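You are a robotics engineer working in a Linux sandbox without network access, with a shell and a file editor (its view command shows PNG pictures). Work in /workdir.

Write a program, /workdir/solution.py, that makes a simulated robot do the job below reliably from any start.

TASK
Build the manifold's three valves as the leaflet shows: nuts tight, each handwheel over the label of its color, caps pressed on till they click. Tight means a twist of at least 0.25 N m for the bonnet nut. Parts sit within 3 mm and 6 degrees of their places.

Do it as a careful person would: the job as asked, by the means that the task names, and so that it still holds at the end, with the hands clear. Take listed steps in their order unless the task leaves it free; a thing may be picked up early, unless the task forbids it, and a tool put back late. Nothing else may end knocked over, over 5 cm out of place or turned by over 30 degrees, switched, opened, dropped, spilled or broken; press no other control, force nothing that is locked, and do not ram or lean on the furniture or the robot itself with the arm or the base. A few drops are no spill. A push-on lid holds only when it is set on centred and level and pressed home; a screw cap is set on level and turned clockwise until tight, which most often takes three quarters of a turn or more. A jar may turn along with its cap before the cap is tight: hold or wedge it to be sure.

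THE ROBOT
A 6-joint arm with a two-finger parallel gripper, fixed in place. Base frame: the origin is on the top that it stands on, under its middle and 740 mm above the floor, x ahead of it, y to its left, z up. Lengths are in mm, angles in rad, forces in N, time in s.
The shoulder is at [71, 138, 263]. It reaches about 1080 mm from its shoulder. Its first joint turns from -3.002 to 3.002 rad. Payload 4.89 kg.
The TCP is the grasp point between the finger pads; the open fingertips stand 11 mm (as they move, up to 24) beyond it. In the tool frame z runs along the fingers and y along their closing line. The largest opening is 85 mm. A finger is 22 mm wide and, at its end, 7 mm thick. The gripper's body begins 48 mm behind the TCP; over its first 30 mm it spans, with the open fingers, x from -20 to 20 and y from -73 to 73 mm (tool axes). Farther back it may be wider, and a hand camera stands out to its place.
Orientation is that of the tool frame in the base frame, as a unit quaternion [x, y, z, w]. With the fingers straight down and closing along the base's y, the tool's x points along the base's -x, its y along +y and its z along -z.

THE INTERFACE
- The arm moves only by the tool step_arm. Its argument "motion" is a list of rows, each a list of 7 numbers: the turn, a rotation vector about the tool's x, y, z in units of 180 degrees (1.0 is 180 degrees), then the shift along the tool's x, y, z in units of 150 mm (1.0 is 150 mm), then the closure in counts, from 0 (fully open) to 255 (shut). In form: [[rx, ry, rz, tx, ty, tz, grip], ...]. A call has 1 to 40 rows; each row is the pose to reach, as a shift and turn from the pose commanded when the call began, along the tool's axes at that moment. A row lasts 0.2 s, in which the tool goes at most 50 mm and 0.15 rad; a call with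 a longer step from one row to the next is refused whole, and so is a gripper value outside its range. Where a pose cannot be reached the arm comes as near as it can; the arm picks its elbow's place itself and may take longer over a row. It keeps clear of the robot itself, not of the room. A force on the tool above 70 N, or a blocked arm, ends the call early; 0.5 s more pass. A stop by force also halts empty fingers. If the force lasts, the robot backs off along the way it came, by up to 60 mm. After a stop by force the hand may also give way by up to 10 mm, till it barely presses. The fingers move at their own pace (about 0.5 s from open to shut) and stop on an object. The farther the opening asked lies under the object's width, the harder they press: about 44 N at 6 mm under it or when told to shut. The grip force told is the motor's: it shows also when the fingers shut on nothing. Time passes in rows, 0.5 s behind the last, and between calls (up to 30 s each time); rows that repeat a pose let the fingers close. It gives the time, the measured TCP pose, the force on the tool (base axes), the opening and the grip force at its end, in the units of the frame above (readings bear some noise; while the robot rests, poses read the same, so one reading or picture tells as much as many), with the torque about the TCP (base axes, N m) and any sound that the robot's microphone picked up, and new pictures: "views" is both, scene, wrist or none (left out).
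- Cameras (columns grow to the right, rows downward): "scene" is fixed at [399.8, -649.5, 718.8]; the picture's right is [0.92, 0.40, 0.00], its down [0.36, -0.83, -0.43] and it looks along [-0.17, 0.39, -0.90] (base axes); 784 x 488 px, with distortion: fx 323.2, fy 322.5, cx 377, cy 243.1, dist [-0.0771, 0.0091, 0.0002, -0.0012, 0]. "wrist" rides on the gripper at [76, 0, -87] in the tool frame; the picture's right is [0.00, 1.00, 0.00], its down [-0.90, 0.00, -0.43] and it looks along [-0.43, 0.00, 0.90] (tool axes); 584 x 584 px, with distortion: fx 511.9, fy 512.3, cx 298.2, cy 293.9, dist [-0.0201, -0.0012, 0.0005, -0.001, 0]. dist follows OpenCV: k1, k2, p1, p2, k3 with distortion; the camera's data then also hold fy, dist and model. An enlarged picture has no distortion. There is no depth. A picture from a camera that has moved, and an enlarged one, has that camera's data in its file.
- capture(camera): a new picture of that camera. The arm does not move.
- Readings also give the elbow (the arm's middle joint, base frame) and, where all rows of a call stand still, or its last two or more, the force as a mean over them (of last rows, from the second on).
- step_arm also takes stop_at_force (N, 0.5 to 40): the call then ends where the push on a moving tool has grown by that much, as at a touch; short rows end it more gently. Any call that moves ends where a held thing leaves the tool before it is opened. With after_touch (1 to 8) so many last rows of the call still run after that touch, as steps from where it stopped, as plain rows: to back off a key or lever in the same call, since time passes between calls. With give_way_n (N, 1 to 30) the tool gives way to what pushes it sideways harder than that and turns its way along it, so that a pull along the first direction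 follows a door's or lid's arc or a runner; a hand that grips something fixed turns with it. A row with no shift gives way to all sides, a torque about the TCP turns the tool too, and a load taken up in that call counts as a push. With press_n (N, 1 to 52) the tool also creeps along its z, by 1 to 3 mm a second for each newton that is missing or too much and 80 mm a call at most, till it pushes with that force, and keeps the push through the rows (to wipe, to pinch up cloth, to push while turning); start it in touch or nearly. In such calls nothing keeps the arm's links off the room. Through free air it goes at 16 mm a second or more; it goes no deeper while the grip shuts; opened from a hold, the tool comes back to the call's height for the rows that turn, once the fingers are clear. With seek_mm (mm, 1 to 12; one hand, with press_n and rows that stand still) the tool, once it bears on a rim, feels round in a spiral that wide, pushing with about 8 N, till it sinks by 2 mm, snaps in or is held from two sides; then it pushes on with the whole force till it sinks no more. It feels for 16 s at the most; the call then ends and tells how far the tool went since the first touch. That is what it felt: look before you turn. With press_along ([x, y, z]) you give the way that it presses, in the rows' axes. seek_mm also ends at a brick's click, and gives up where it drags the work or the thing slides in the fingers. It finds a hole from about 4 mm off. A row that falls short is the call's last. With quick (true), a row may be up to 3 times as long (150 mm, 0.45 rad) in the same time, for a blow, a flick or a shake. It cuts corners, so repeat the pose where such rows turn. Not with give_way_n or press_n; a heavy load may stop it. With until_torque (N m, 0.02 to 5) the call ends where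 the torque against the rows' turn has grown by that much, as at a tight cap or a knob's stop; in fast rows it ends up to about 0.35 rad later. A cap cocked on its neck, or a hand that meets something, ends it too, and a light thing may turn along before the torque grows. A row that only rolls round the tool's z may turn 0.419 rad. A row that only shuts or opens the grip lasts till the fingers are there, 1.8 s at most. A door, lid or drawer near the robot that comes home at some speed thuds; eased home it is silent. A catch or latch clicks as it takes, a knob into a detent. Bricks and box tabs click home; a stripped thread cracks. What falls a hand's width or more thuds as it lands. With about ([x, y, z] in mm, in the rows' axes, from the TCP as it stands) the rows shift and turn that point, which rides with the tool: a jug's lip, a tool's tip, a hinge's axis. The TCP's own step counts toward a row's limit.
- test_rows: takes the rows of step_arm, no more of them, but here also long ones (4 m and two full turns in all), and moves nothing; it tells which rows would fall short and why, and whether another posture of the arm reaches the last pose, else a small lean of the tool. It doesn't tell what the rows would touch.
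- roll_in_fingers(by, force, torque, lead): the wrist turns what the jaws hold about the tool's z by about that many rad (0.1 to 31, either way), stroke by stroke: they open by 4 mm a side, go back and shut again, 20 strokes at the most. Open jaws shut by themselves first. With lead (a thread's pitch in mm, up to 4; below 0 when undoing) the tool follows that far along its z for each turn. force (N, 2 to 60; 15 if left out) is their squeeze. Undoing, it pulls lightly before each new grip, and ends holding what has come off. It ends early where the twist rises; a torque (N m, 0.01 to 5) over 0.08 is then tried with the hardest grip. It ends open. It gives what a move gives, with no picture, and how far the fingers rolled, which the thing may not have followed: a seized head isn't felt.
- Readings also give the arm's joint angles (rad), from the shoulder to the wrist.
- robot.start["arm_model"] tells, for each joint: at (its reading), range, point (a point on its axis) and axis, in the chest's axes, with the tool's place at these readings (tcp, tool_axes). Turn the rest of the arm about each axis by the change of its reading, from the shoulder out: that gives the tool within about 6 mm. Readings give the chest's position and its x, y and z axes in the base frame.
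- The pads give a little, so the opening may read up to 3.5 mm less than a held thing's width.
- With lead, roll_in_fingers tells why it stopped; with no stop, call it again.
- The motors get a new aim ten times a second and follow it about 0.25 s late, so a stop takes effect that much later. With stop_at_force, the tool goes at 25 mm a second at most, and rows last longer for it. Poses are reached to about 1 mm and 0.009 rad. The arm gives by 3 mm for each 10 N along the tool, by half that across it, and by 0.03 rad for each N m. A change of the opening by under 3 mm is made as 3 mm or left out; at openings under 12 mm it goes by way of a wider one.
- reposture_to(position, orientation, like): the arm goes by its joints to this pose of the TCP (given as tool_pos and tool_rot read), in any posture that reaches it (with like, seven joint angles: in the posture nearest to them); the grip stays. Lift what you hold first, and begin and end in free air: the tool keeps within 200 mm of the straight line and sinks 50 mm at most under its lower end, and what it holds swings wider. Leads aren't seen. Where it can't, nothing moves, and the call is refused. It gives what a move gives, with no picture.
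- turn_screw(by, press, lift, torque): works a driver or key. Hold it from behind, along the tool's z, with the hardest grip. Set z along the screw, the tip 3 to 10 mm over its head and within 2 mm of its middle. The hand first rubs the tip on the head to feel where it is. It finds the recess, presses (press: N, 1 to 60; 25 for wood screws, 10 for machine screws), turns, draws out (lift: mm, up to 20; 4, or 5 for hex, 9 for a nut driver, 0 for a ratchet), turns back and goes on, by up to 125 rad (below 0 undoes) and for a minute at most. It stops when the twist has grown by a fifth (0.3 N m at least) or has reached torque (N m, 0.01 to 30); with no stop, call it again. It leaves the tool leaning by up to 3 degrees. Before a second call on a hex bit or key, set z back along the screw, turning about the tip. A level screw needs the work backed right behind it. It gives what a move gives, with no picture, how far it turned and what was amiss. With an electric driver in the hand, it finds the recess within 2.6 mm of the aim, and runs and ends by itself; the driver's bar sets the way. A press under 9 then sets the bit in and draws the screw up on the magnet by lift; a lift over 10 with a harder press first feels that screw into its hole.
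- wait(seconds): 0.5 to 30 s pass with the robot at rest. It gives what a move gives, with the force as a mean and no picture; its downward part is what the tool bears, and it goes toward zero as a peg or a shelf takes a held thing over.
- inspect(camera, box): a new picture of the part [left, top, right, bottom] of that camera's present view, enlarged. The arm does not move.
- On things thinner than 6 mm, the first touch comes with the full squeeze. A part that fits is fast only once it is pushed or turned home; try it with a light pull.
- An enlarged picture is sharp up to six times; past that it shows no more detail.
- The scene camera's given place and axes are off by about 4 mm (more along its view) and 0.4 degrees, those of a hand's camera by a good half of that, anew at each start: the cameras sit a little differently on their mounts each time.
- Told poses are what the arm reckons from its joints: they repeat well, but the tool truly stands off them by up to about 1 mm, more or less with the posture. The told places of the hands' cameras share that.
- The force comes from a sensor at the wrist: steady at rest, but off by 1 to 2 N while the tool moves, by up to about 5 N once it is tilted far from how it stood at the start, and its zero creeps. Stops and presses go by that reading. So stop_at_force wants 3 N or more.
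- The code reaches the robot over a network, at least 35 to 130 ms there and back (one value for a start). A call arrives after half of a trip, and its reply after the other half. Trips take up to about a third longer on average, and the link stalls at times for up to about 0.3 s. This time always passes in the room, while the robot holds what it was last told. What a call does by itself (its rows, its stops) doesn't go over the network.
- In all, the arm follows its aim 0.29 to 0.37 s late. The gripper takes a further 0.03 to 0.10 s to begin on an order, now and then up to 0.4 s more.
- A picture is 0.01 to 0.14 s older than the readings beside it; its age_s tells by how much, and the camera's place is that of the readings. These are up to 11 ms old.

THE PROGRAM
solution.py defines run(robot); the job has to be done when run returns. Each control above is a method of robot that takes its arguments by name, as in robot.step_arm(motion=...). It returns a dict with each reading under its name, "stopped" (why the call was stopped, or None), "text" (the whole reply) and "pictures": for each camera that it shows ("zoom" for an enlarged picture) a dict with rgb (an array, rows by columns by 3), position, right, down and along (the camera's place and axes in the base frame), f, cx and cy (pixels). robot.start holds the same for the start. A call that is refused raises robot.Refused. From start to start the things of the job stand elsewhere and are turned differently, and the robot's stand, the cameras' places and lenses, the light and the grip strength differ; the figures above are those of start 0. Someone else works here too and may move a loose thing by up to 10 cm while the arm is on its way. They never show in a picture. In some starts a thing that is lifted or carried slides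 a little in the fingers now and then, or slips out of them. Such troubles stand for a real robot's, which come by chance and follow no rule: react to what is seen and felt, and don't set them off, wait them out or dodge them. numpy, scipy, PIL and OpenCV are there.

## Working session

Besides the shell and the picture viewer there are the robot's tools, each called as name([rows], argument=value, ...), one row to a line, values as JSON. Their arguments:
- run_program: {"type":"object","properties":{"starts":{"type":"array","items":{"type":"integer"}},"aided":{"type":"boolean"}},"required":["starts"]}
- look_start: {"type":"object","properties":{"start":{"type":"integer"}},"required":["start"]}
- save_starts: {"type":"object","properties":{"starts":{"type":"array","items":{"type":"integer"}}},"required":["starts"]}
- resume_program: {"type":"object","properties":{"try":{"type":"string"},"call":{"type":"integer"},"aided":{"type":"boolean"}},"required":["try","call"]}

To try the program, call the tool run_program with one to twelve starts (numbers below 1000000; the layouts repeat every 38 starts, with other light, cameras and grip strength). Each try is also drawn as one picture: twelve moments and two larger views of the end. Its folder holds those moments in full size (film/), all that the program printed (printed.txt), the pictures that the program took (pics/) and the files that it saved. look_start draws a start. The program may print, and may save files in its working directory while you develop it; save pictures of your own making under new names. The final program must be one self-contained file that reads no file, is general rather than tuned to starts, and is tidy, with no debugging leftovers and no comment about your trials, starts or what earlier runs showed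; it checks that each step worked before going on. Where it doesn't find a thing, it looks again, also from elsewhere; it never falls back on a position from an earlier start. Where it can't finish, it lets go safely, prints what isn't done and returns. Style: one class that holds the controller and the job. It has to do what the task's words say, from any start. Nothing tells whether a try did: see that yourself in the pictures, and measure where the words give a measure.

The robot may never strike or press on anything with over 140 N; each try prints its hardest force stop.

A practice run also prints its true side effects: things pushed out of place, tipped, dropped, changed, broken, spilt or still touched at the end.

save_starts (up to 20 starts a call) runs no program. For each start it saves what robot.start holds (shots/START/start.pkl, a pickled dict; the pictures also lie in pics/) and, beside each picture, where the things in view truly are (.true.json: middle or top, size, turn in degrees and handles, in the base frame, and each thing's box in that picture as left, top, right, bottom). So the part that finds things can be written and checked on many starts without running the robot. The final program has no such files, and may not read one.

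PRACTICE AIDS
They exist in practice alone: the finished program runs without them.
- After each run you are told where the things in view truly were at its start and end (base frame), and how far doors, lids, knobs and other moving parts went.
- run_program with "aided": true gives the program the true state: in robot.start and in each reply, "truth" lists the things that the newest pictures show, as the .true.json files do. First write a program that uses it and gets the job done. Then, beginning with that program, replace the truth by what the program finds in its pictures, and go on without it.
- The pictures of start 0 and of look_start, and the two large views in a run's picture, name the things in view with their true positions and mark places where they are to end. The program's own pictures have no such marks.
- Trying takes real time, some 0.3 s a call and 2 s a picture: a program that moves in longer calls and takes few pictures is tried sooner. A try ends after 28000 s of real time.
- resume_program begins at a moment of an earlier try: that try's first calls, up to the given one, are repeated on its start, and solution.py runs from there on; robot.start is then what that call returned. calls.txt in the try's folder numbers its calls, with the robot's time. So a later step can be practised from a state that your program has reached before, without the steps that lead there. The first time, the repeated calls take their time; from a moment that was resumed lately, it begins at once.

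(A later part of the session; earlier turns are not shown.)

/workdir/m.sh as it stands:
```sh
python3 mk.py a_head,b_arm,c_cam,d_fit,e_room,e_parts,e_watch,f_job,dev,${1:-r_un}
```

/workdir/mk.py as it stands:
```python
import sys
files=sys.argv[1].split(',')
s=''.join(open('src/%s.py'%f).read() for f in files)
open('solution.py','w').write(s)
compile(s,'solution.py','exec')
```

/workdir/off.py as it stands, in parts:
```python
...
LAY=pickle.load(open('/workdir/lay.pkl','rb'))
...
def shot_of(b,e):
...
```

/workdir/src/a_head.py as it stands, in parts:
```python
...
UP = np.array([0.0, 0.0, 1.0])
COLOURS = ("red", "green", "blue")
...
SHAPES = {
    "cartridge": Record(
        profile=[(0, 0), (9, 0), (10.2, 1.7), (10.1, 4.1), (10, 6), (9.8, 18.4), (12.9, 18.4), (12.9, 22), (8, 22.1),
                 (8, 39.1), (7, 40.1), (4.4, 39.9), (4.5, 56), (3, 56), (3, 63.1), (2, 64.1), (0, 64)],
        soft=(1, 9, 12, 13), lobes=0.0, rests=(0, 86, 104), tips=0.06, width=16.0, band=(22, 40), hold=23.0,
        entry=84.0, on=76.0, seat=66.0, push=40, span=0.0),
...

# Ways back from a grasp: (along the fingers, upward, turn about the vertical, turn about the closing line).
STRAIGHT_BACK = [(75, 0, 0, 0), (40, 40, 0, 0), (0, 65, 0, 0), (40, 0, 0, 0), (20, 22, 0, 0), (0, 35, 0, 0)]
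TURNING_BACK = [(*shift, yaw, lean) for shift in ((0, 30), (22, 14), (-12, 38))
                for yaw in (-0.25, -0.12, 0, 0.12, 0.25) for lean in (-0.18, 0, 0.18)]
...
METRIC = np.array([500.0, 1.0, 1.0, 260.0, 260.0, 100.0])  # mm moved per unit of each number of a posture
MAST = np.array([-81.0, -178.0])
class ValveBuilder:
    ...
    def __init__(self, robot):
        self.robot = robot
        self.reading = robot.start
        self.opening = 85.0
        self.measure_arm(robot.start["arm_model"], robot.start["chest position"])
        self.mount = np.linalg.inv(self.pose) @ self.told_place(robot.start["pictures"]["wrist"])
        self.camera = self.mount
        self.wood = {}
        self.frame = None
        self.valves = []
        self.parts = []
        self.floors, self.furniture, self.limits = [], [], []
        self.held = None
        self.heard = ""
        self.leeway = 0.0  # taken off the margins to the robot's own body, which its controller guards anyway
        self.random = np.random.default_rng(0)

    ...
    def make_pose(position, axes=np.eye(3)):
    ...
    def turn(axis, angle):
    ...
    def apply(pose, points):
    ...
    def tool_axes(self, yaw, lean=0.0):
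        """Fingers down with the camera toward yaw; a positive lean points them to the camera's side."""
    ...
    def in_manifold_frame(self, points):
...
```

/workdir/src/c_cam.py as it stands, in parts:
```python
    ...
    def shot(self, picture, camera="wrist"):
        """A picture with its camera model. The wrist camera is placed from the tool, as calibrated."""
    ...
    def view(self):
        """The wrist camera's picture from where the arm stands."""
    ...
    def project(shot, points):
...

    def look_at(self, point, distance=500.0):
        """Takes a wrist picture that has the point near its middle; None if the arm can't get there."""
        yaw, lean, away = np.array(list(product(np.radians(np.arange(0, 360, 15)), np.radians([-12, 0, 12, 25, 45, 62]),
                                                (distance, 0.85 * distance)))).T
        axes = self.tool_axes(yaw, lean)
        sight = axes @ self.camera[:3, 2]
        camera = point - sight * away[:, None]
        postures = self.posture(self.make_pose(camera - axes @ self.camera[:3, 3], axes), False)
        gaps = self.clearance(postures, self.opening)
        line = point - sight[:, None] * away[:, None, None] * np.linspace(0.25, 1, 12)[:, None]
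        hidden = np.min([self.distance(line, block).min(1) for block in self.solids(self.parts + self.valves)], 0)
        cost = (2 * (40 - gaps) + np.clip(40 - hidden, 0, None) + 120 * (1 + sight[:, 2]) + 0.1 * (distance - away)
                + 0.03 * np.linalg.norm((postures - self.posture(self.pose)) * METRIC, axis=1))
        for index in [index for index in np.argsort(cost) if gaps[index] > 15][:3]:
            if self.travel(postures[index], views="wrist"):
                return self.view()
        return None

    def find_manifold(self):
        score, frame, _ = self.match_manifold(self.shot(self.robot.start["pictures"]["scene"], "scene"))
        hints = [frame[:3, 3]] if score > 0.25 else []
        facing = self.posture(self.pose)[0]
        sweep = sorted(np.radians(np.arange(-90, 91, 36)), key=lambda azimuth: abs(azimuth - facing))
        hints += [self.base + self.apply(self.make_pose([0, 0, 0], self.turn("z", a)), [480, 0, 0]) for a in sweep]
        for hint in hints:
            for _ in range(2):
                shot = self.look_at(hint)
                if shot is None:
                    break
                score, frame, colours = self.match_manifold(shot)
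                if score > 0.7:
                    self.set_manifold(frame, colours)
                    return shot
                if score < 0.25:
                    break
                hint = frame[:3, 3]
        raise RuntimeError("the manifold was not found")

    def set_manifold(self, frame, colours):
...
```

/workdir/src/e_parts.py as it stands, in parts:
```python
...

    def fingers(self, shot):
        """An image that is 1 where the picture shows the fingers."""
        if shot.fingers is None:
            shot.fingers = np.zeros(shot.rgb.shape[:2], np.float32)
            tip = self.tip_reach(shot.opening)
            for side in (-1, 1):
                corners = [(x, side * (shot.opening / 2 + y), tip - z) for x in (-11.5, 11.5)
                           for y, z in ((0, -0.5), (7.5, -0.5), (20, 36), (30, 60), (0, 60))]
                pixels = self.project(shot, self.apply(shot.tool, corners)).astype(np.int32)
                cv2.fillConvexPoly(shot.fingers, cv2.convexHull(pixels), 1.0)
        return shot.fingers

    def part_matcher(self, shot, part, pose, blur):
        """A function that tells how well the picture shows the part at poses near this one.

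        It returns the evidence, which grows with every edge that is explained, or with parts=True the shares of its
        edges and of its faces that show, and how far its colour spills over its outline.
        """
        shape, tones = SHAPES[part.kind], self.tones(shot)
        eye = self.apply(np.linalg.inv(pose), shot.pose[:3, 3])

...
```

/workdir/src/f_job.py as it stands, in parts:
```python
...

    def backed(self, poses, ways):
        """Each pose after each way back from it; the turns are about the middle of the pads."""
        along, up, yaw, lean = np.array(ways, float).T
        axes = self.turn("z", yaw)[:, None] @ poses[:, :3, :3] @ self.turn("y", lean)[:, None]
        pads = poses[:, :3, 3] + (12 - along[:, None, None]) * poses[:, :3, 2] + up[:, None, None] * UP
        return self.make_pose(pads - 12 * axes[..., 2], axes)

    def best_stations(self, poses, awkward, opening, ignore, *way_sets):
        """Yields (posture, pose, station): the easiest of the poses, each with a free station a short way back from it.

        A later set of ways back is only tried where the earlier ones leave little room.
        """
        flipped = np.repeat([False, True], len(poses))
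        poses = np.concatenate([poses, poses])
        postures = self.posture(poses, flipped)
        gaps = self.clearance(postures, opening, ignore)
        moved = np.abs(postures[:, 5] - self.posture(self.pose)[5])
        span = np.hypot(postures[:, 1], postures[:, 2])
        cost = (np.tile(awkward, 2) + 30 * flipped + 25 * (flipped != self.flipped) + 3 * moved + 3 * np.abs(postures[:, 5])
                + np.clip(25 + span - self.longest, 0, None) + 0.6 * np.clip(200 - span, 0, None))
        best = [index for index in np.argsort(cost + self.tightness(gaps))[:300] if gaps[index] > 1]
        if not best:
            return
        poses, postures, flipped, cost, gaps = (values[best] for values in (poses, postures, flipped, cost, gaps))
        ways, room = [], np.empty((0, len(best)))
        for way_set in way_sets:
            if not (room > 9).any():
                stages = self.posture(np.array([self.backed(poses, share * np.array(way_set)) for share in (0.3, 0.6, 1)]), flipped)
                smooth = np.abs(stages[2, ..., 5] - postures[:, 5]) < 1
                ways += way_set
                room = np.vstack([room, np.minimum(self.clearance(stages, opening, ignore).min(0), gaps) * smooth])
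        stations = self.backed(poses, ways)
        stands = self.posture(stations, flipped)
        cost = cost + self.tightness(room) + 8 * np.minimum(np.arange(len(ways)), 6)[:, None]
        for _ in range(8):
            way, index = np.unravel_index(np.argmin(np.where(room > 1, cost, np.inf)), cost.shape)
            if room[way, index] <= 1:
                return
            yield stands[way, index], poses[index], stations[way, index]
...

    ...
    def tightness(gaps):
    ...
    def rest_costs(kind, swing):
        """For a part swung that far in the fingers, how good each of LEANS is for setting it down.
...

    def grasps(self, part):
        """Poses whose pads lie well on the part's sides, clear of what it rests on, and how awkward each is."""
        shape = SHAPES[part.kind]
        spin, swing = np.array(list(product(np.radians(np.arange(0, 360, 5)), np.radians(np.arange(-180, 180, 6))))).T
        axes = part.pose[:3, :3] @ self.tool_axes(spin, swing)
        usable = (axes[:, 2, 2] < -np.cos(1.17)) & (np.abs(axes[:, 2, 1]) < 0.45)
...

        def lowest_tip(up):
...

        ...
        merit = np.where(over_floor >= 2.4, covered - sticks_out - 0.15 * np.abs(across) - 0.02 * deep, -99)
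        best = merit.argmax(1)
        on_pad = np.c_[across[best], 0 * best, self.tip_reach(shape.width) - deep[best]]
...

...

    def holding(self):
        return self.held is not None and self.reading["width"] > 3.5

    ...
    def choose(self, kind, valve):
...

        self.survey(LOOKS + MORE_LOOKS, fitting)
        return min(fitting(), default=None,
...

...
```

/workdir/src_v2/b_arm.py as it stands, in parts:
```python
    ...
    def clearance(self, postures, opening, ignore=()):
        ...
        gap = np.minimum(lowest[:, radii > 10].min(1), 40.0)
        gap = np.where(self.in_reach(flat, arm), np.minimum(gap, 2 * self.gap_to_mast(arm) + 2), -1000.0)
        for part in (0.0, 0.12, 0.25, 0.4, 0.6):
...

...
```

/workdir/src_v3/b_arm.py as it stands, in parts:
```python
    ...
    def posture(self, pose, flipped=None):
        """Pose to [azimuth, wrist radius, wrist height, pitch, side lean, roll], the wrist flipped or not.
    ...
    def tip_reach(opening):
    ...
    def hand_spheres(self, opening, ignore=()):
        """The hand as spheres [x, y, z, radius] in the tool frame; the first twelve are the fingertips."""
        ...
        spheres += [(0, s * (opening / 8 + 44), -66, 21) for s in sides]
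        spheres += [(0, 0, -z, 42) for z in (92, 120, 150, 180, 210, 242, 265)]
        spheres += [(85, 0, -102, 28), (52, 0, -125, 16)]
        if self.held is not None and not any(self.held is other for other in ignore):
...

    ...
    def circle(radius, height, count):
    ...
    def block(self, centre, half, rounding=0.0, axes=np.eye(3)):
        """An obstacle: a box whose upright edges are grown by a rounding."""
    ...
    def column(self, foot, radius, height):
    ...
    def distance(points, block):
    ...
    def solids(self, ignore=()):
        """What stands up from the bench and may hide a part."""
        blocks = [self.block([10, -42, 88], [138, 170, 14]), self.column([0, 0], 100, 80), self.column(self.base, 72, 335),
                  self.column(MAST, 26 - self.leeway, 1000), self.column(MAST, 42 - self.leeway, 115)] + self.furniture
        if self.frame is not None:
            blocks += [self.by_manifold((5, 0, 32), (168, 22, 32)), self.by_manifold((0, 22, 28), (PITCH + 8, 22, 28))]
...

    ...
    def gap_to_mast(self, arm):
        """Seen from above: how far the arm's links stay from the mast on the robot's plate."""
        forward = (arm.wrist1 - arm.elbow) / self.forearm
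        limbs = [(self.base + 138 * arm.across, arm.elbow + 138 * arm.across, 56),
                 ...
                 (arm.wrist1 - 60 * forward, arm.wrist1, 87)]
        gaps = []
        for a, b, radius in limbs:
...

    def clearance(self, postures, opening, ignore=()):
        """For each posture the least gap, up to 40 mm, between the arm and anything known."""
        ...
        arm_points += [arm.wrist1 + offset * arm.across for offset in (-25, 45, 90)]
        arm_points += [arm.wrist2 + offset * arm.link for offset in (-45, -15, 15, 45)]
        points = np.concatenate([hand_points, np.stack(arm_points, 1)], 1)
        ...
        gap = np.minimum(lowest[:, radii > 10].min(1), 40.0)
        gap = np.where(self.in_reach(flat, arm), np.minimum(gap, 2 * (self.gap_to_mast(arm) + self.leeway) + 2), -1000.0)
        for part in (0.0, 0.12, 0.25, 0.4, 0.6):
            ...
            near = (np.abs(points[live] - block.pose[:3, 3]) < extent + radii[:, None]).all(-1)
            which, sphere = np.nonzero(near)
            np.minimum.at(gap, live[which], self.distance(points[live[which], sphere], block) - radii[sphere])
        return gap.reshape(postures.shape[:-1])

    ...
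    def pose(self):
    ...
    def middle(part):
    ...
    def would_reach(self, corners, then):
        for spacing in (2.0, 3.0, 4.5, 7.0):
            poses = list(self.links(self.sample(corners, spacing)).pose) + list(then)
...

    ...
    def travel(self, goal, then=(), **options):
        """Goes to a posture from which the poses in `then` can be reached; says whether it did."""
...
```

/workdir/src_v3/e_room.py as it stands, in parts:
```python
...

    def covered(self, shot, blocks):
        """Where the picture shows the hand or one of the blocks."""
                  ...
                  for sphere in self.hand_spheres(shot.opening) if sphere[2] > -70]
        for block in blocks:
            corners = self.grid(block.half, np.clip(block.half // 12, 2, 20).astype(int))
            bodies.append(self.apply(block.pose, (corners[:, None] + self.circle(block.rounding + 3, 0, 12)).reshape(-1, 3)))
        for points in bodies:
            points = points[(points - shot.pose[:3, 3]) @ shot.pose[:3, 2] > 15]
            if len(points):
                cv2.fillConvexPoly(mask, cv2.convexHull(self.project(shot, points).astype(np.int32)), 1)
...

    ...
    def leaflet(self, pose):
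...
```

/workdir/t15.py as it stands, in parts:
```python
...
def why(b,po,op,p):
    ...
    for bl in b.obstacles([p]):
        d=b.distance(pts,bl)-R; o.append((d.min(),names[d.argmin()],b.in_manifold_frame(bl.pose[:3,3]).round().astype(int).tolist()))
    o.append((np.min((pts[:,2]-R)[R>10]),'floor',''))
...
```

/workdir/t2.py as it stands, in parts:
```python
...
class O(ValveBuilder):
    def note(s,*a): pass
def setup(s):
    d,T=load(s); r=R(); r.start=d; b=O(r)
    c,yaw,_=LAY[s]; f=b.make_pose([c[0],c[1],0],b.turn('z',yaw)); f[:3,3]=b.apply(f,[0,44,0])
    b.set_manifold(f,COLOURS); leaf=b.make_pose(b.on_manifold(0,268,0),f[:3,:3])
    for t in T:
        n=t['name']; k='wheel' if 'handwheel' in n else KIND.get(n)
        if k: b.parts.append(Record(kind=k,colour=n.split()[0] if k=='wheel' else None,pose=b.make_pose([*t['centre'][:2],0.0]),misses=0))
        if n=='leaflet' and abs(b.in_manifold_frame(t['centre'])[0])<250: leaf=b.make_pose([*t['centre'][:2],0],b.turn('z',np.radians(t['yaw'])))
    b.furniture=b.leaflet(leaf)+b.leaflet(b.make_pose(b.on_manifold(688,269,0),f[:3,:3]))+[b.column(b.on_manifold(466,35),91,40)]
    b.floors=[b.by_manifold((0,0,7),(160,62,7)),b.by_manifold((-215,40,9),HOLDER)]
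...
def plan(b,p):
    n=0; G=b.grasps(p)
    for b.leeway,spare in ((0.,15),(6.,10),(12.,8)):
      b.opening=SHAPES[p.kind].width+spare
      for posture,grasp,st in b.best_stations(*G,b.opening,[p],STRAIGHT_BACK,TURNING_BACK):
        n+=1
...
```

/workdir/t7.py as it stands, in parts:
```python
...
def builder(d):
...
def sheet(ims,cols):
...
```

View /tmp/s.png

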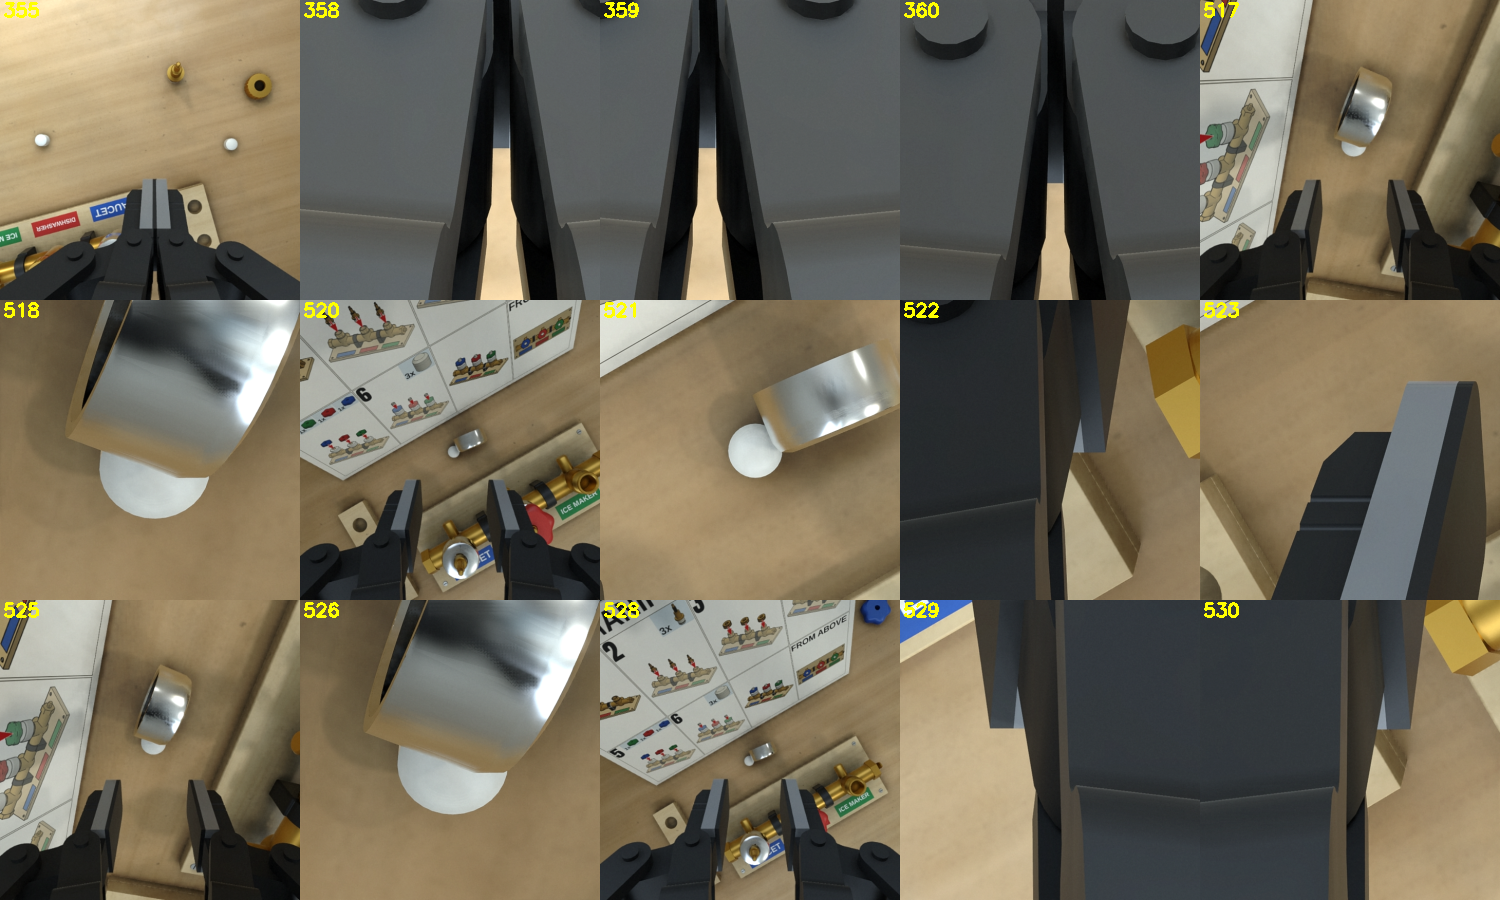

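```bash
cd /workdir && cat > ed.py <<'E'
def sub(f,a,b):
    f='src/'+f+'.py'; s=open(f).read(); assert s.count(a)==1,(f,a,s.count(a)); open(f,'w').write(s.replace(a,b))
def cut(f,a,z,b):
    """replace from the start of a up to (not including) z"""
    f='src/'+f+'.py'; s=open(f).read(); assert s.count(a)==1,(f,a,s.count(a)); i=s.index(a); j=s.index(z,i+len(a)) if z else len(s); open(f,'w').write(s[:i]+b+s[j:])
E
python3 - <<'E'
from ed import *
sub('a_head','''        self.leeway = 0.0  # taken off the margins to the robot's own body, which its controller guards anyway
''','')
sub('a_head','''        self.floors, self.furniture, self.limits = [], [], []
''','''        self.floors, self.furniture, self.limits = [], [], []
        self.mast = self.column(MAST, 26, 1000)
''')
sub('b_arm','''        blocks = [self.block([10, -42, 88], [138, 170, 14]), self.column([0, 0], 100, 80), self.column(self.base, 72, 335),
                  self.column(MAST, 26 - self.leeway, 1000), self.column(MAST, 42 - self.leeway, 115)] + self.furniture
''','''        blocks = [self.block([10, -42, 88], [138, 170, 14]), self.column([0, 0], 100, 80),
                  self.column(self.base, 72, 335), self.mast, self.column(MAST, 40, 115)] + self.furniture
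''')
cut('b_arm','        forward = (arm.wrist1 - arm.elbow) / self.forearm','        gaps = []','''        upper, fore = (arm.elbow - self.base) / self.upper_arm, (arm.wrist1 - arm.elbow) / self.forearm
        housing = arm.elbow + 40 * arm.across + 17.4 * upper - 14.5 * fore
        limbs = [(self.base + 138 * arm.across, arm.elbow + 138 * arm.across, 55),
                 (housing, housing + 120 * arm.across, 102), (arm.elbow + 61 * fore, arm.elbow + 81 * fore, 76),
                 (arm.elbow, arm.wrist1, 54), (arm.wrist1 - 53 * fore, arm.wrist1 - 30 * fore, 86),
                 (arm.wrist1, arm.wrist2, 80), (arm.wrist2, arm.wrist2 + 100 * arm.link, 72)]
''')
sub('b_arm','2 * (self.gap_to_mast(arm) + self.leeway) + 2','2 * self.gap_to_mast(arm)')
sub('b_arm','''            which, sphere = np.nonzero(near)
''','''            which, sphere = np.nonzero(near[:, :len(hand)] if block is self.mast else near)
''')
sub('b_arm','for spacing in (2.0, 3.0, 4.5, 7.0):','for spacing in (1.0, 1.5, 2.0, 3.0, 4.5, 7.0):')
cut('c_cam','    def look_at(self','    def find_manifold','''    def sight_gap(self, eyes, point, ignore):
        """How closely the lines of sight from the eyes to the point pass anything that stands on the bench."""
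        rays = eyes - point
        lengths = np.linalg.norm(rays, axis=1)[:, None]
        shares = np.minimum(np.geomspace(20, 600, 16) / lengths, 1)
        line = point + rays[:, None] * shares[..., None]
        return np.min([self.distance(line, block).min(1) for block in self.solids(ignore)], 0)

    def look_at(self, point, distance=500.0):
        """Takes a wrist picture that has the point near its middle; None if the arm can't get there."""
        plain = np.array(list(product(np.radians(np.arange(0, 360, 15)), np.radians([-12, 0, 12, 25, 45]), [0], [0], [0],
                                      (1.0, 0.85))))
        odd = self.random.uniform([0, -0.6, -0.8, -0.25, -0.3, 0.7], [2 * np.pi, 1.3, 0.8, 0.25, 0.05, 1.25], (2500, 6))
        yaw, lean, side, right, down, away = np.vstack([plain, odd]).T
        axes = self.tool_axes(yaw, lean) @ self.turn("x", side)
        sight = axes @ self.camera[:3, :3] @ np.c_[right, down, np.ones(len(yaw))][..., None]
        sight = sight[..., 0] / np.linalg.norm(sight, axis=1)
        eyes = point - sight * distance * away[:, None]
        postures = self.posture(self.make_pose(eyes - axes @ self.camera[:3, 3], axes), False)
        gaps = self.clearance(postures, self.opening)
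        hidden = np.clip(25 - self.sight_gap(eyes, point + 30 * UP, self.parts + self.valves), 0, 30)
        cost = (2 * (40 - gaps) + 4 * hidden + 160 * (1 + sight[:, 2]) + 60 * np.abs(1 - away) + 15 * np.abs(side)
                + 150 * np.hypot(right, down) + 0.03 * np.linalg.norm((postures - self.posture(self.pose)) * METRIC, axis=1))
        for index in [index for index in np.argsort(cost) if gaps[index] > 12][:4]:
            if self.travel(postures[index], views="wrist"):
                return self.view()
        return None

''')
cut('e_parts','    def fingers(self','    def part_matcher','')
cut('e_room','    def covered(self','        for block in blocks:','''    def fingers(self, shot):
        """An image that is 1 where the picture shows the fingers."""
        if shot.fingers is None:
            shot.fingers = np.zeros(shot.rgb.shape[:2], np.float32)
            tip, half = self.tip_reach(shot.opening), shot.opening / 2
            pad = [(11.5, half + y, tip - z) for y, z in ((0, -0.5), (7.5, -0.5), (22, 30), (22, 45), (0, 45))]
            links = [(19, half + y, tip - 42) for y in (-2, 26)] + [(19, y, -62) for y in (0, 56 + half / 3)]
            for outline, side in product((pad, links), (-1, 1)):
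                corners = np.vstack([np.array(outline) * (face, side, 1) for face in (-1, 1)])
                pixels = self.project(shot, self.apply(shot.tool, corners)).astype(np.int32)
                cv2.fillConvexPoly(shot.fingers, cv2.convexHull(pixels), 1.0)
        return shot.fingers

    def covered(self, shot, blocks):
        """Where the picture shows the hand or one of the blocks."""
        mask = cv2.dilate(self.fingers(shot).astype(np.uint8), np.ones((15, 15)))
''')
cut('e_room','            bodies.append(','            if len(points):','''            points = self.apply(block.pose, (corners[:, None] + self.circle(block.rounding + 3, 0, 12)).reshape(-1, 3))
            points = points[(points - shot.pose[:3, 3]) @ shot.pose[:3, 2] > 15]
''')
E
cat > t26.py <<'E'
from t7 import *
b,ev=builder('runs/028_start21'); ims=[]; seen=set()
for e in ev:
    w=round(e['width']/8)
    if 'wrist' in e['fn'] and w not in seen:
        seen.add(w); sh=shot_of(b,e); im=sh.rgb*1.5; im[...,0]+=70*b.fingers(sh); im[...,1]+=40*b.covered(sh,[]); ims.append(cv2.resize(np.clip(im,0,255).astype(np.uint8)[292:],(500,250)))
sheet(ims,3)
E
python3 t26.py
```

```text
(no output)
```

View /tmp/s.png

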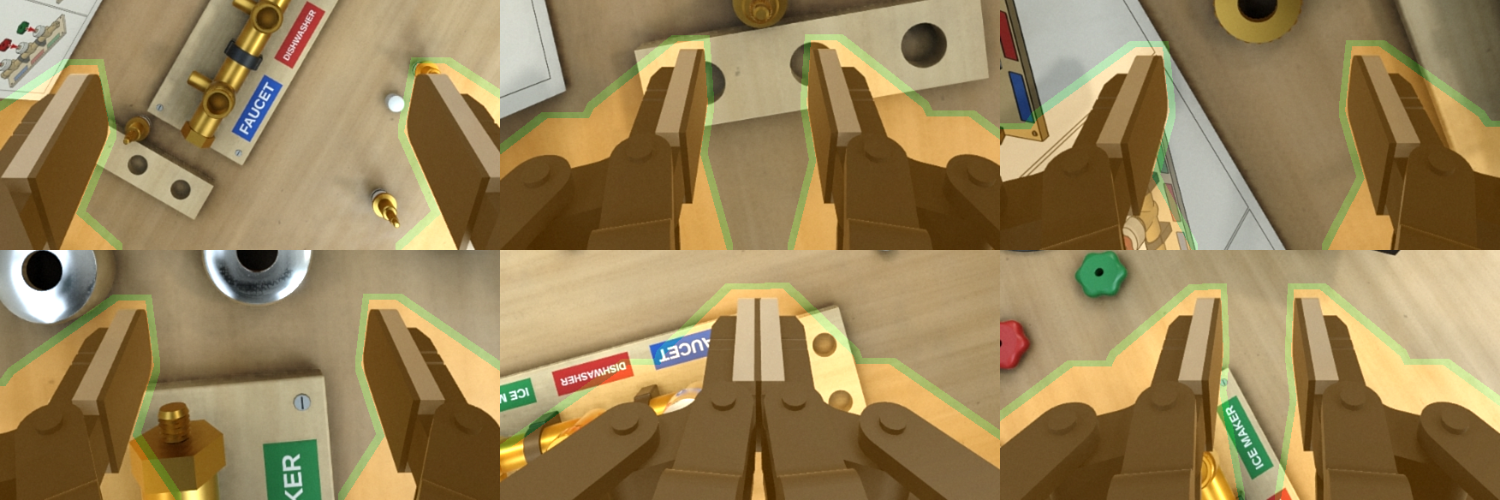

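```bash
cd /workdir && python3 - <<'E'
from ed import *
sub('f_job','''    def grasps(self, part):
        """Poses whose pads lie well on the part's sides, clear of what it rests on, and how awkward each is."""
        shape = SHAPES[part.kind]
        spin, swing = np.array(list(product(np.radians(np.arange(0, 360, 5)), np.radians(np.arange(-180, 180, 6))))).T
''','''    def grasps(self, part, tight):
        """Poses whose pads lie well on the part's sides, clear of what it rests on, and how awkward each is.

        For a tight corner there are more of them, also with only the pads' ends or edges on the part.
        """
        shape = SHAPES[part.kind]
        spin, swing = np.radians(list(product(range(0, 360, 5), range(-180, 180, 3 if tight else 6)))).T
''')
cut('f_job','        best = merit.argmax(1)','    def holding','''        biases = [0, -1.5 * deep + across, -1.5 * deep - across] if tight else [0]
        best = np.concatenate([(merit + bias * (merit > 3) - 99 * (merit < 3)).argmax(1) for bias in biases])
        row = np.arange(len(best)) % len(axes)
        axes, swing, merit = axes[row], swing[row], merit[row, best]
        on_pad = np.c_[across[best], 0 * best, self.tip_reach(shape.width) - deep[best]]
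        poses = self.make_pose(grip - (axes @ on_pad[..., None])[..., 0], axes)
        lean = np.arccos(np.clip(-axes[:, 2, 2], -1, 1))
        eyes = poses[:, :3, 3] + axes @ (self.camera[:3, 3] - [0, 0, 75])
        hidden = np.clip(0.6 * shape.radius - self.sight_gap(eyes, self.middle(part), [part]), 0, 12)
        awkward = (20 * (lean > 0.05) + 55 * lean + 150 * np.abs(axes[:, 2, 1]) + 8 * np.clip(7 - merit, 0, None)
                   + self.rest_costs(part.kind, swing)[0].min(1) + 6 * hidden)
        for tried in part.tried:
            awkward += 70 * ((axes * tried).sum((1, 2)) > 2.5)
        good = (merit > 1) & np.isfinite(awkward)
        return poses[good], awkward[good]

    def hover_over(self, part):
        """Goes to where the part can be seen and gripped; returns the grasp and the station back from it, or None."""
        for tight in (False, True):
            self.opening = SHAPES[part.kind].width + (9 if tight else 15)
            for posture, grasp, station in self.best_stations(*self.grasps(part, tight), self.opening, [part],
                                                              STRAIGHT_BACK, TURNING_BACK):
                self.note("station", tight, posture, np.degrees(np.arccos(min(1, -grasp[2, 2]))), (station - grasp)[:3, 3])
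                if self.travel(posture, then=[grasp], views="wrist"):
                    return grasp, station
        return None

''')
s=open('t2.py').read()
s=s.replace('misses=0','misses=0,tried=[]').replace('''    n=0; G=b.grasps(p)
    for b.leeway,spare in ((0.,15),(6.,10),(12.,8)):
''','''    n=0
    for b.leeway,spare in ((False,15),(True,9)):
      G=b.grasps(p,b.leeway)
''').replace('''c,yaw,_=LAY[s]; f=b.make_pose([c[0],c[1],0],b.turn('z',yaw)); f[:3,3]=b.apply(f,[0,44,0])''','''c,yaw,_=LAY[s]; f=b.make_pose([c[0],c[1],0],b.turn('z',yaw)); f[:3,3]=b.apply(f,[0,44,0])
    for fn in glob.glob('runs/02[78]_start%d/log.txt'%s):
        N=np.array(ast.literal_eval([l for l in open(fn) if l.startswith('# necks')][-1][8:])); a=N[2]-N[0]; f=b.make_pose([*N[1,:2],0],b.turn('z',np.arctan2(a[1],a[0])))''')
s=s.replace("    b.set_manifold(f,COLOURS); leaf","    if s==17: LEAF=[-31,-703]\n    b.set_manifold(f,COLOURS); leaf").replace("    b.furniture=b.leaflet(leaf)","    if s==17: leaf=b.make_pose([-31,-703,0],b.turn('z',np.radians(135)))\n    b.furniture=b.leaflet(leaf)")
open('t2.py','w').write(s)
E
(time python3 t2.py 17 18 15 > /tmp/a.txt 2>&1 & python3 t2.py 21 19 12 6 > /tmp/b.txt 2>&1; wait); cat /tmp/a.txt /tmp/b.txt
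```

```text
17 15 mast [407, -67] **cover[260, 238] NONE0**
18 15 mast [357, -118] 
15 15 mast [406, -66] 
21 15 mast [356, -116] cover[217, -37] lean24 gap6 n1 leeFalse; cover[216, 54] lean24 gap11 n2 leeFalse
19 15 mast [356, -16] 
12 15 mast [506, -117] 
6 15 mast [406, -116] 
real	0m45.660s
user	0m43.936s
sys	0m1.031s
```

```bash
cd /workdir && cat > src/r_x.py <<'E'

class Dev(ValveBuilder):
    def note(s,*a): pass
def run(robot):
    b=Dev(robot); ims=[]
    for Q in ([-1.35,520,130,0.6,0,0.3],[-1.3,560,140,-0.2,-0.9,0],[-1.45,480,120,0.3,1.1,1.2]):
        print(b.travel(np.array(Q)))
        sh=b.shot(robot.inspect(camera='scene',box=[148,0,636,488])['pictures']['zoom'],'scene')
        a=b.links(b.posture(b.pose)); im=np.clip(sh.rgb*1.5,0,255).astype(np.uint8)
        S=[(a.wrist1+(a.elbow-a.wrist1)*t,45) for t in (0,.15,.3,.5)]+[(a.wrist1+o*a.across,45) for o in(-25,45,90)]+[(a.wrist2+o*a.link,45) for o in(-45,-15,15,45)]
        S+=[(b.apply(a.pose,h[:3]),h[3]) for h in b.hand_spheres(85.) if h[3]>12]
        for c,r in S:
            d=c-sh.pose[:3,3]; u=np.cross(d,[.3,.2,1]); u/=np.linalg.norm(u); v=np.cross(d,u)/np.linalg.norm(d); t=np.linspace(0,6.3,40)[:,None]
            cv2.polylines(im,[b.project(sh,c+r*(u*np.cos(t)+v*np.sin(t))).astype(np.int32)],True,(255,0,255),1)
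        ims.append(im)
    cv2.imwrite('arm.png',np.hstack(ims)[...,::-1])
E
sh m.sh r_x
```

```text
(no output)
```

run_program(starts=[18])

```text
start 18: the program ran to its end; ended at 13 s after 10 calls; force stops 0; side effects: none; picture: runs/031_start18/film.png
truly, at the start (base frame, mm): valve cartridge middle [133.0, -822.0, 32.0], turned -116.0 degrees; chrome cover middle [200.0, -294.0, 11.0], turned -175.0 degrees; blue handwheel middle [71.0, -260.0, 8.0], turned 67.0 degrees; valve cartridge middle [236.0, -782.0, 32.0], turned -171.0 degrees; chrome cover middle [-109.0, -470.0, 11.0], turned 133.0 degrees; red handwheel middle [-278.0, -429.0, 8.0], turned -154.0 degrees; valve cartridge middle [184.0, -858.0, 32.0], turned -82.0 degrees; chrome cover middle [-55.0, -531.0, 11.0], turned -123.0 degrees; green handwheel middle [-89.0, -331.0, 8.0], turned 94.0 degrees; bonnet nut middle [33.0, -631.0, 8.0], turned -72.0 degrees; stem cap middle [317.0, -471.0, 8.0], turned 72.0 degrees; bonnet nut middle [207.0, -473.0, 8.0], turned 40.0 degrees; stem cap middle [121.0, -701.0, 8.0], turned 15.0 degrees; bonnet nut middle [360.0, -534.0, 8.0], turned -69.0 degrees; stem cap middle [140.0, -324.0, 8.0], turned 160.0 degrees
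truly, at the end (base frame, mm): valve cartridge middle [133.0, -822.0, 32.0], turned -116.0 degrees; chrome cover middle [200.0, -294.0, 11.0], turned -175.0 degrees; valve cartridge middle [236.0, -782.0, 32.0], turned -171.0 degrees; chrome cover middle [-109.0, -470.0, 11.0], turned 133.0 degrees; red handwheel middle [-278.0, -429.0, 8.0], turned -154.0 degrees; valve cartridge middle [184.0, -858.0, 32.0], turned -82.0 degrees; chrome cover middle [-55.0, -531.0, 11.0], turned -123.0 degrees; bonnet nut middle [33.0, -631.0, 8.0], turned -72.0 degrees; stem cap middle [121.0, -701.0, 8.0], turned 15.0 degrees; cartridge holder middle [212.0, -693.0, 9.0], turned 135.0 degrees
True
True
True
```

View /workdir/runs/031_start18/arm.png

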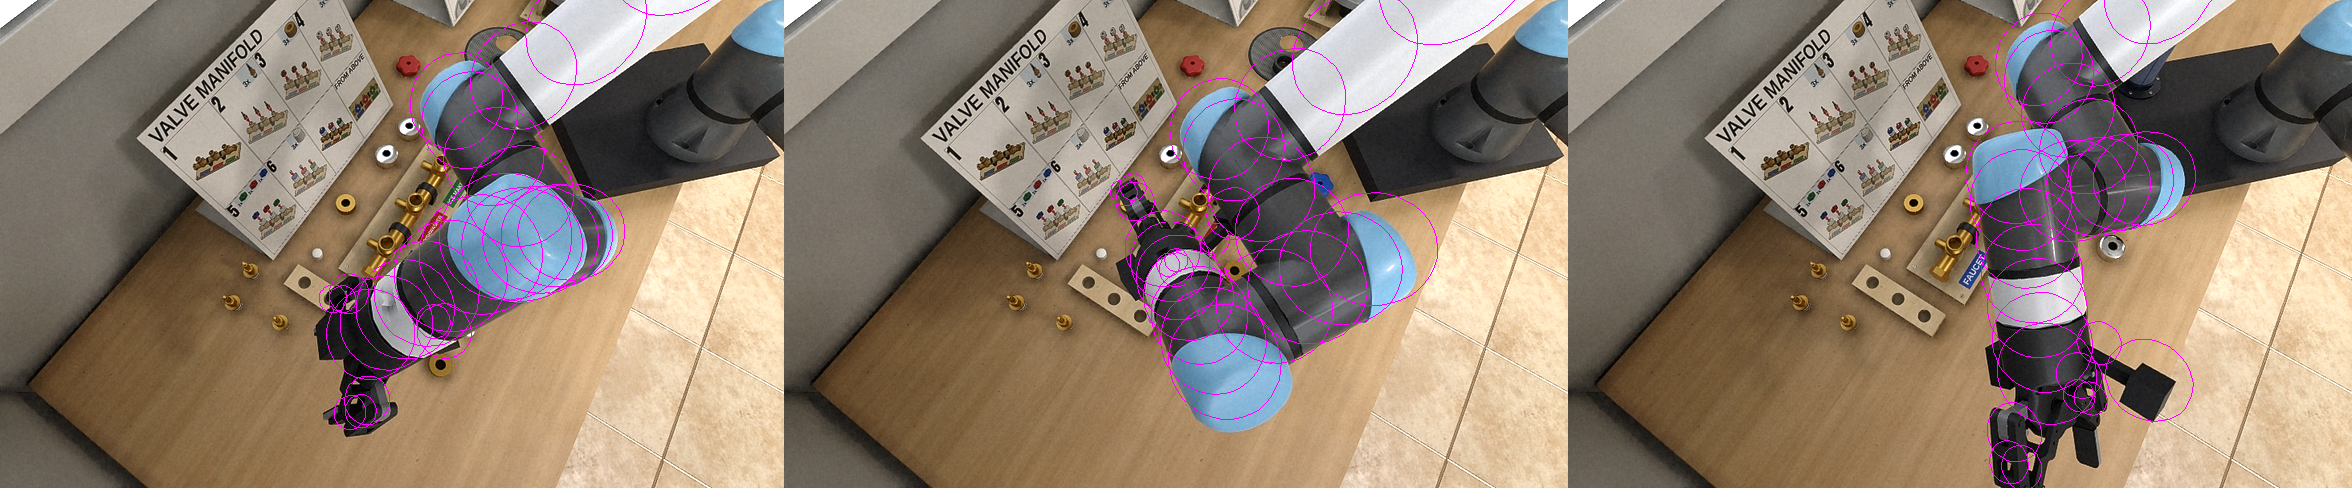

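```bash
cd /workdir && python3 -c "
from t2 import *
b=setup(18); print(b.hand_length,b.wrist_link,b.side_offset)
im=cv2.imread('runs/031_start18/arm.png'); print(im.shape)
cv2.imwrite('/tmp/s.png',np.hstack([cv2.resize(im[0:488,1920:2250],None,fx=2,fy=2,interpolation=cv2.INTER_CUBIC),cv2.resize(im[0:488,1080:1470],None,fx=2,fy=2,interpolation=cv2.INTER_CUBIC)]))"
```

```text
242.06841614150935 99.98149742925673 133.94616000000002
(488, 2352, 3)
```

View /tmp/s.png

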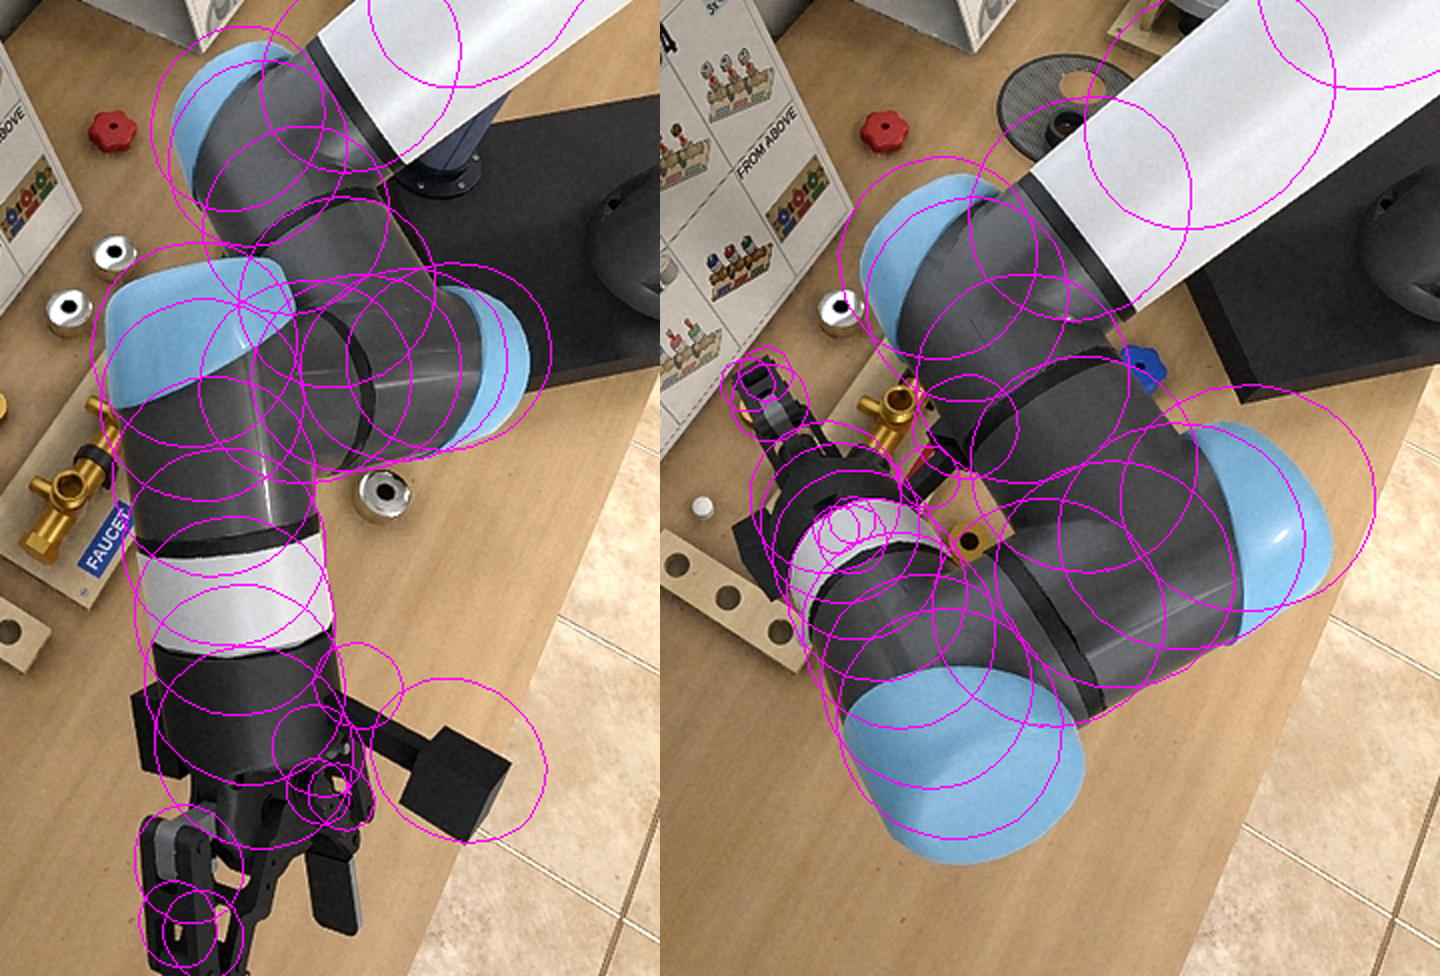

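```bash
cd /workdir && python3 - <<'E'
from ed import *
sub('b_arm','for z in (92, 120, 150, 180, 210, 242, 265)]','for z in (92, 120, 150, 180, 210, 242, 270)]')
sub('b_arm','[(85, 0, -102, 28), (52, 0, -125, 16)]','[(85, 0, -102, 28), (52, 0, -125, 16), (-36, 0, -108, 21)]')
sub('b_arm','for offset in (-45, -15, 15, 45)]','for offset in (-30, 0, 30, 60)]')
s=open('t15.py').read().replace('(-45,-15,15,45)','(-30,0,30,60)').replace('        d=b.distance(pts,bl)-R;','        d=b.distance(pts,bl)-R+99*(bl is b.mast)*(np.arange(len(R))>=len(hand));'); open('t15.py','w').write(s)
E
cat > t20.py <<'E'
from t15 import *
for s,kind,m in ((17,'cover',(251,247)),):
    b=setup(s); p=min(b.parts,key=lambda p:np.linalg.norm(b.in_manifold_frame(p.pose[:3,3])[:2]-m))
    b.parts=[q for q in b.parts if q is p or list(SHAPES).index(q.kind)>list(SHAPES).index(kind)]
    poses,awk=b.grasps(p,True); op=SHAPES[kind].width+9; lean=np.degrees(np.arccos(np.clip(-poses[:,2,2],-1,1)))
    for fl in (False,True):
        po=b.posture(poses,fl); g=b.clearance(po,op,[p])
        for lo in range(0,70,9):
            i=np.argmax(np.where((lean>=lo-1)&(lean<lo+8),g,-1e4))
            if g[i]>-14: print(fl,round(lean[i]),g[i].round(),po[i].round(2).tolist(),why(b,po[i],op,p))
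E
python3 t20.py; python3 t2.py 17
```

```text
False 33 -11.0 [-2.1, 377.31, -72.55, 0.4, -0.43, 0.78] -11 [0, 51, -66, 21] [0, 247, 134] 19 [7, 32, 15, 4] [0, 269, 0] mast 2 reach 1
False 42 12.0 [-2.56, 302.8, -102.03, 0.46, 0.59, -0.84] 13 w2 [407, -67, 58] 17 floor  mast 6 reach 1
False 45 7.0 [-2.6, 303.46, -101.27, 0.42, 0.69, 2.18] 11 w2 [407, -67, 58] 21 w2 [438, -227, 88] mast 4 reach 1
False 54 -8.0 [-2.1, 313.35, -167.94, 0.87, -0.41, -2.82] -8 [-6, -46, -33, 15] [0, 247, 134] 1 w1 [438, -227, 88] mast 12 reach 1
True 6 -4.0 [-2.31, 615.42, 10.81, -3.06, 3.08, 2.49] -4 w2 [0, 888, 500] -3 [-6, 46, -33, 15] [0, 247, 134] mast 2 reach 1
True 9 -8.0 [-2.32, 612.27, 18.74, -3.03, 3.03, 2.39] -6 w1 [688, 247, 134] -5 w1 [688, 343, 134] mast -4 reach 1
True 24 -8.0 [-2.16, 582.56, 19.59, -2.84, 3.44, -2.37] -8 [0, 0, -92, 42] [0, 247, 134] 0 w2 [0, 343, 134] mast -2 reach 1
True 33 -8.0 [-2.56, 550.35, -19.15, -2.99, 2.58, -1.29] -5 w1 [688, 247, 134] 14 w1 [688, 343, 134] mast -4 reach 1
True 42 -5.0 [-2.6, 523.42, -33.47, -2.9, 2.44, 1.94] -2 w2 [688, 247, 134] 14 w2 [688, 343, 134] mast -3 reach 1
True 45 -9.0 [-2.62, 517.59, -36.42, -2.89, 2.39, -1.22] -9 w2 [688, 247, 134] 13 w2 [688, 343, 134] mast -2 reach 1
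True 54 -9.0 [-1.94, 570.62, -47.12, -2.68, 4.0, -2.15] -9 [0, 51, -66, 21] [0, 247, 134] -7 floor  mast 60 reach 1
True 63 -7.0 [-2.07, 413.16, -45.09, -2.11, 3.63, 0.27] -7 [6, -46, -33, 15] [0, 247, 134] 3 [-36, 0, -108, 21] [259, 105, 8] mast -3 reach 1
17 15 mast [407, -67] **cover[260, 238] NONE0**
```

```bash
cd /workdir && python3 - <<'E'
from ed import *
cut('a_head','# Ways back from a grasp','MORE_LOOKS','''# Ways back from a grasp: (along the fingers, upward, turn about the vertical, turn about the closing line).
WAYS_BACK = [(75, 0, 0, 0), (40, 40, 0, 0), (0, 65, 0, 0), (40, 0, 0, 0), (20, 22, 0, 0), (0, 35, 0, 0)]
''')
cut('f_job','    def backed(self','        flipped = np.repeat','''    def backed(self, poses, ways):
        """The poses after the ways back from them; the turns are about the middle of the pads."""
        along, up, yaw, lean = ways.reshape(-1, 4).T
        poses = np.broadcast_to(poses, ways.shape[:-1] + (4, 4)).reshape(-1, 4, 4)
        axes = self.turn("z", yaw) @ poses[:, :3, :3] @ self.turn("y", lean)
        pads = poses[:, :3, 3] + (12 - along[:, None]) * poses[:, :3, 2] + up[:, None] * UP
        return self.make_pose(pads - 12 * axes[..., 2], axes).reshape(ways.shape[:-1] + (4, 4))

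    def best_stations(self, poses, awkward, opening, ignore, ways, twisting=False):
        """Yields (posture, pose, station): the easiest of the poses, each with a free station a short way back from it.

        With twisting, short ways back on which the hand also turns are tried as well.
        """
''')
cut('f_job','        poses, postures, flipped, cost, gaps = (values','        for _ in range(8):','''        ways = np.repeat(np.array(ways, float)[:, None], 300 if twisting else len(best), 1)
        best = np.resize(best, ways.shape[1])
        poses, postures, flipped, cost, gaps = (values[best] for values in (poses, postures, flipped, cost, gaps))
        if twisting:
            twists = self.random.uniform([-30, 28, -0.2, -0.2], [35, 40, 0.2, 0.2], (40, len(best), 4))
            twists[..., 1] += twists[..., 0] * poses[:, 2, 2]
            ways = np.concatenate([ways, twists])
        stages = self.posture(np.array([self.backed(poses, share * ways) for share in (0.3, 0.6, 1)]), flipped)
        stands, stations = stages[-1], self.backed(poses, ways)
        smooth = np.abs(stands[..., 5] - postures[:, 5]) < 1
        room = np.minimum(self.clearance(stages, opening, ignore).min(0), gaps) * smooth
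        cost = cost + self.tightness(room) + 8 * np.minimum(np.arange(len(ways)), 6)[:, None]
''')
sub('f_job','''self.opening, [part],
                                                              STRAIGHT_BACK, TURNING_BACK):''','''self.opening, [part],
                                                              WAYS_BACK, twisting=tight):''')
s=open('t2.py').read().replace('STRAIGHT_BACK,TURNING_BACK','WAYS_BACK,b.leeway'); open('t2.py','w').write(s)
E
time python3 t2.py 17
```

```text
17 15 mast [407, -67] cover[260, 238] lean42 gap9 n1 leeTrue
real	0m16.043s
user	0m17.861s
sys	0m0.689s
```

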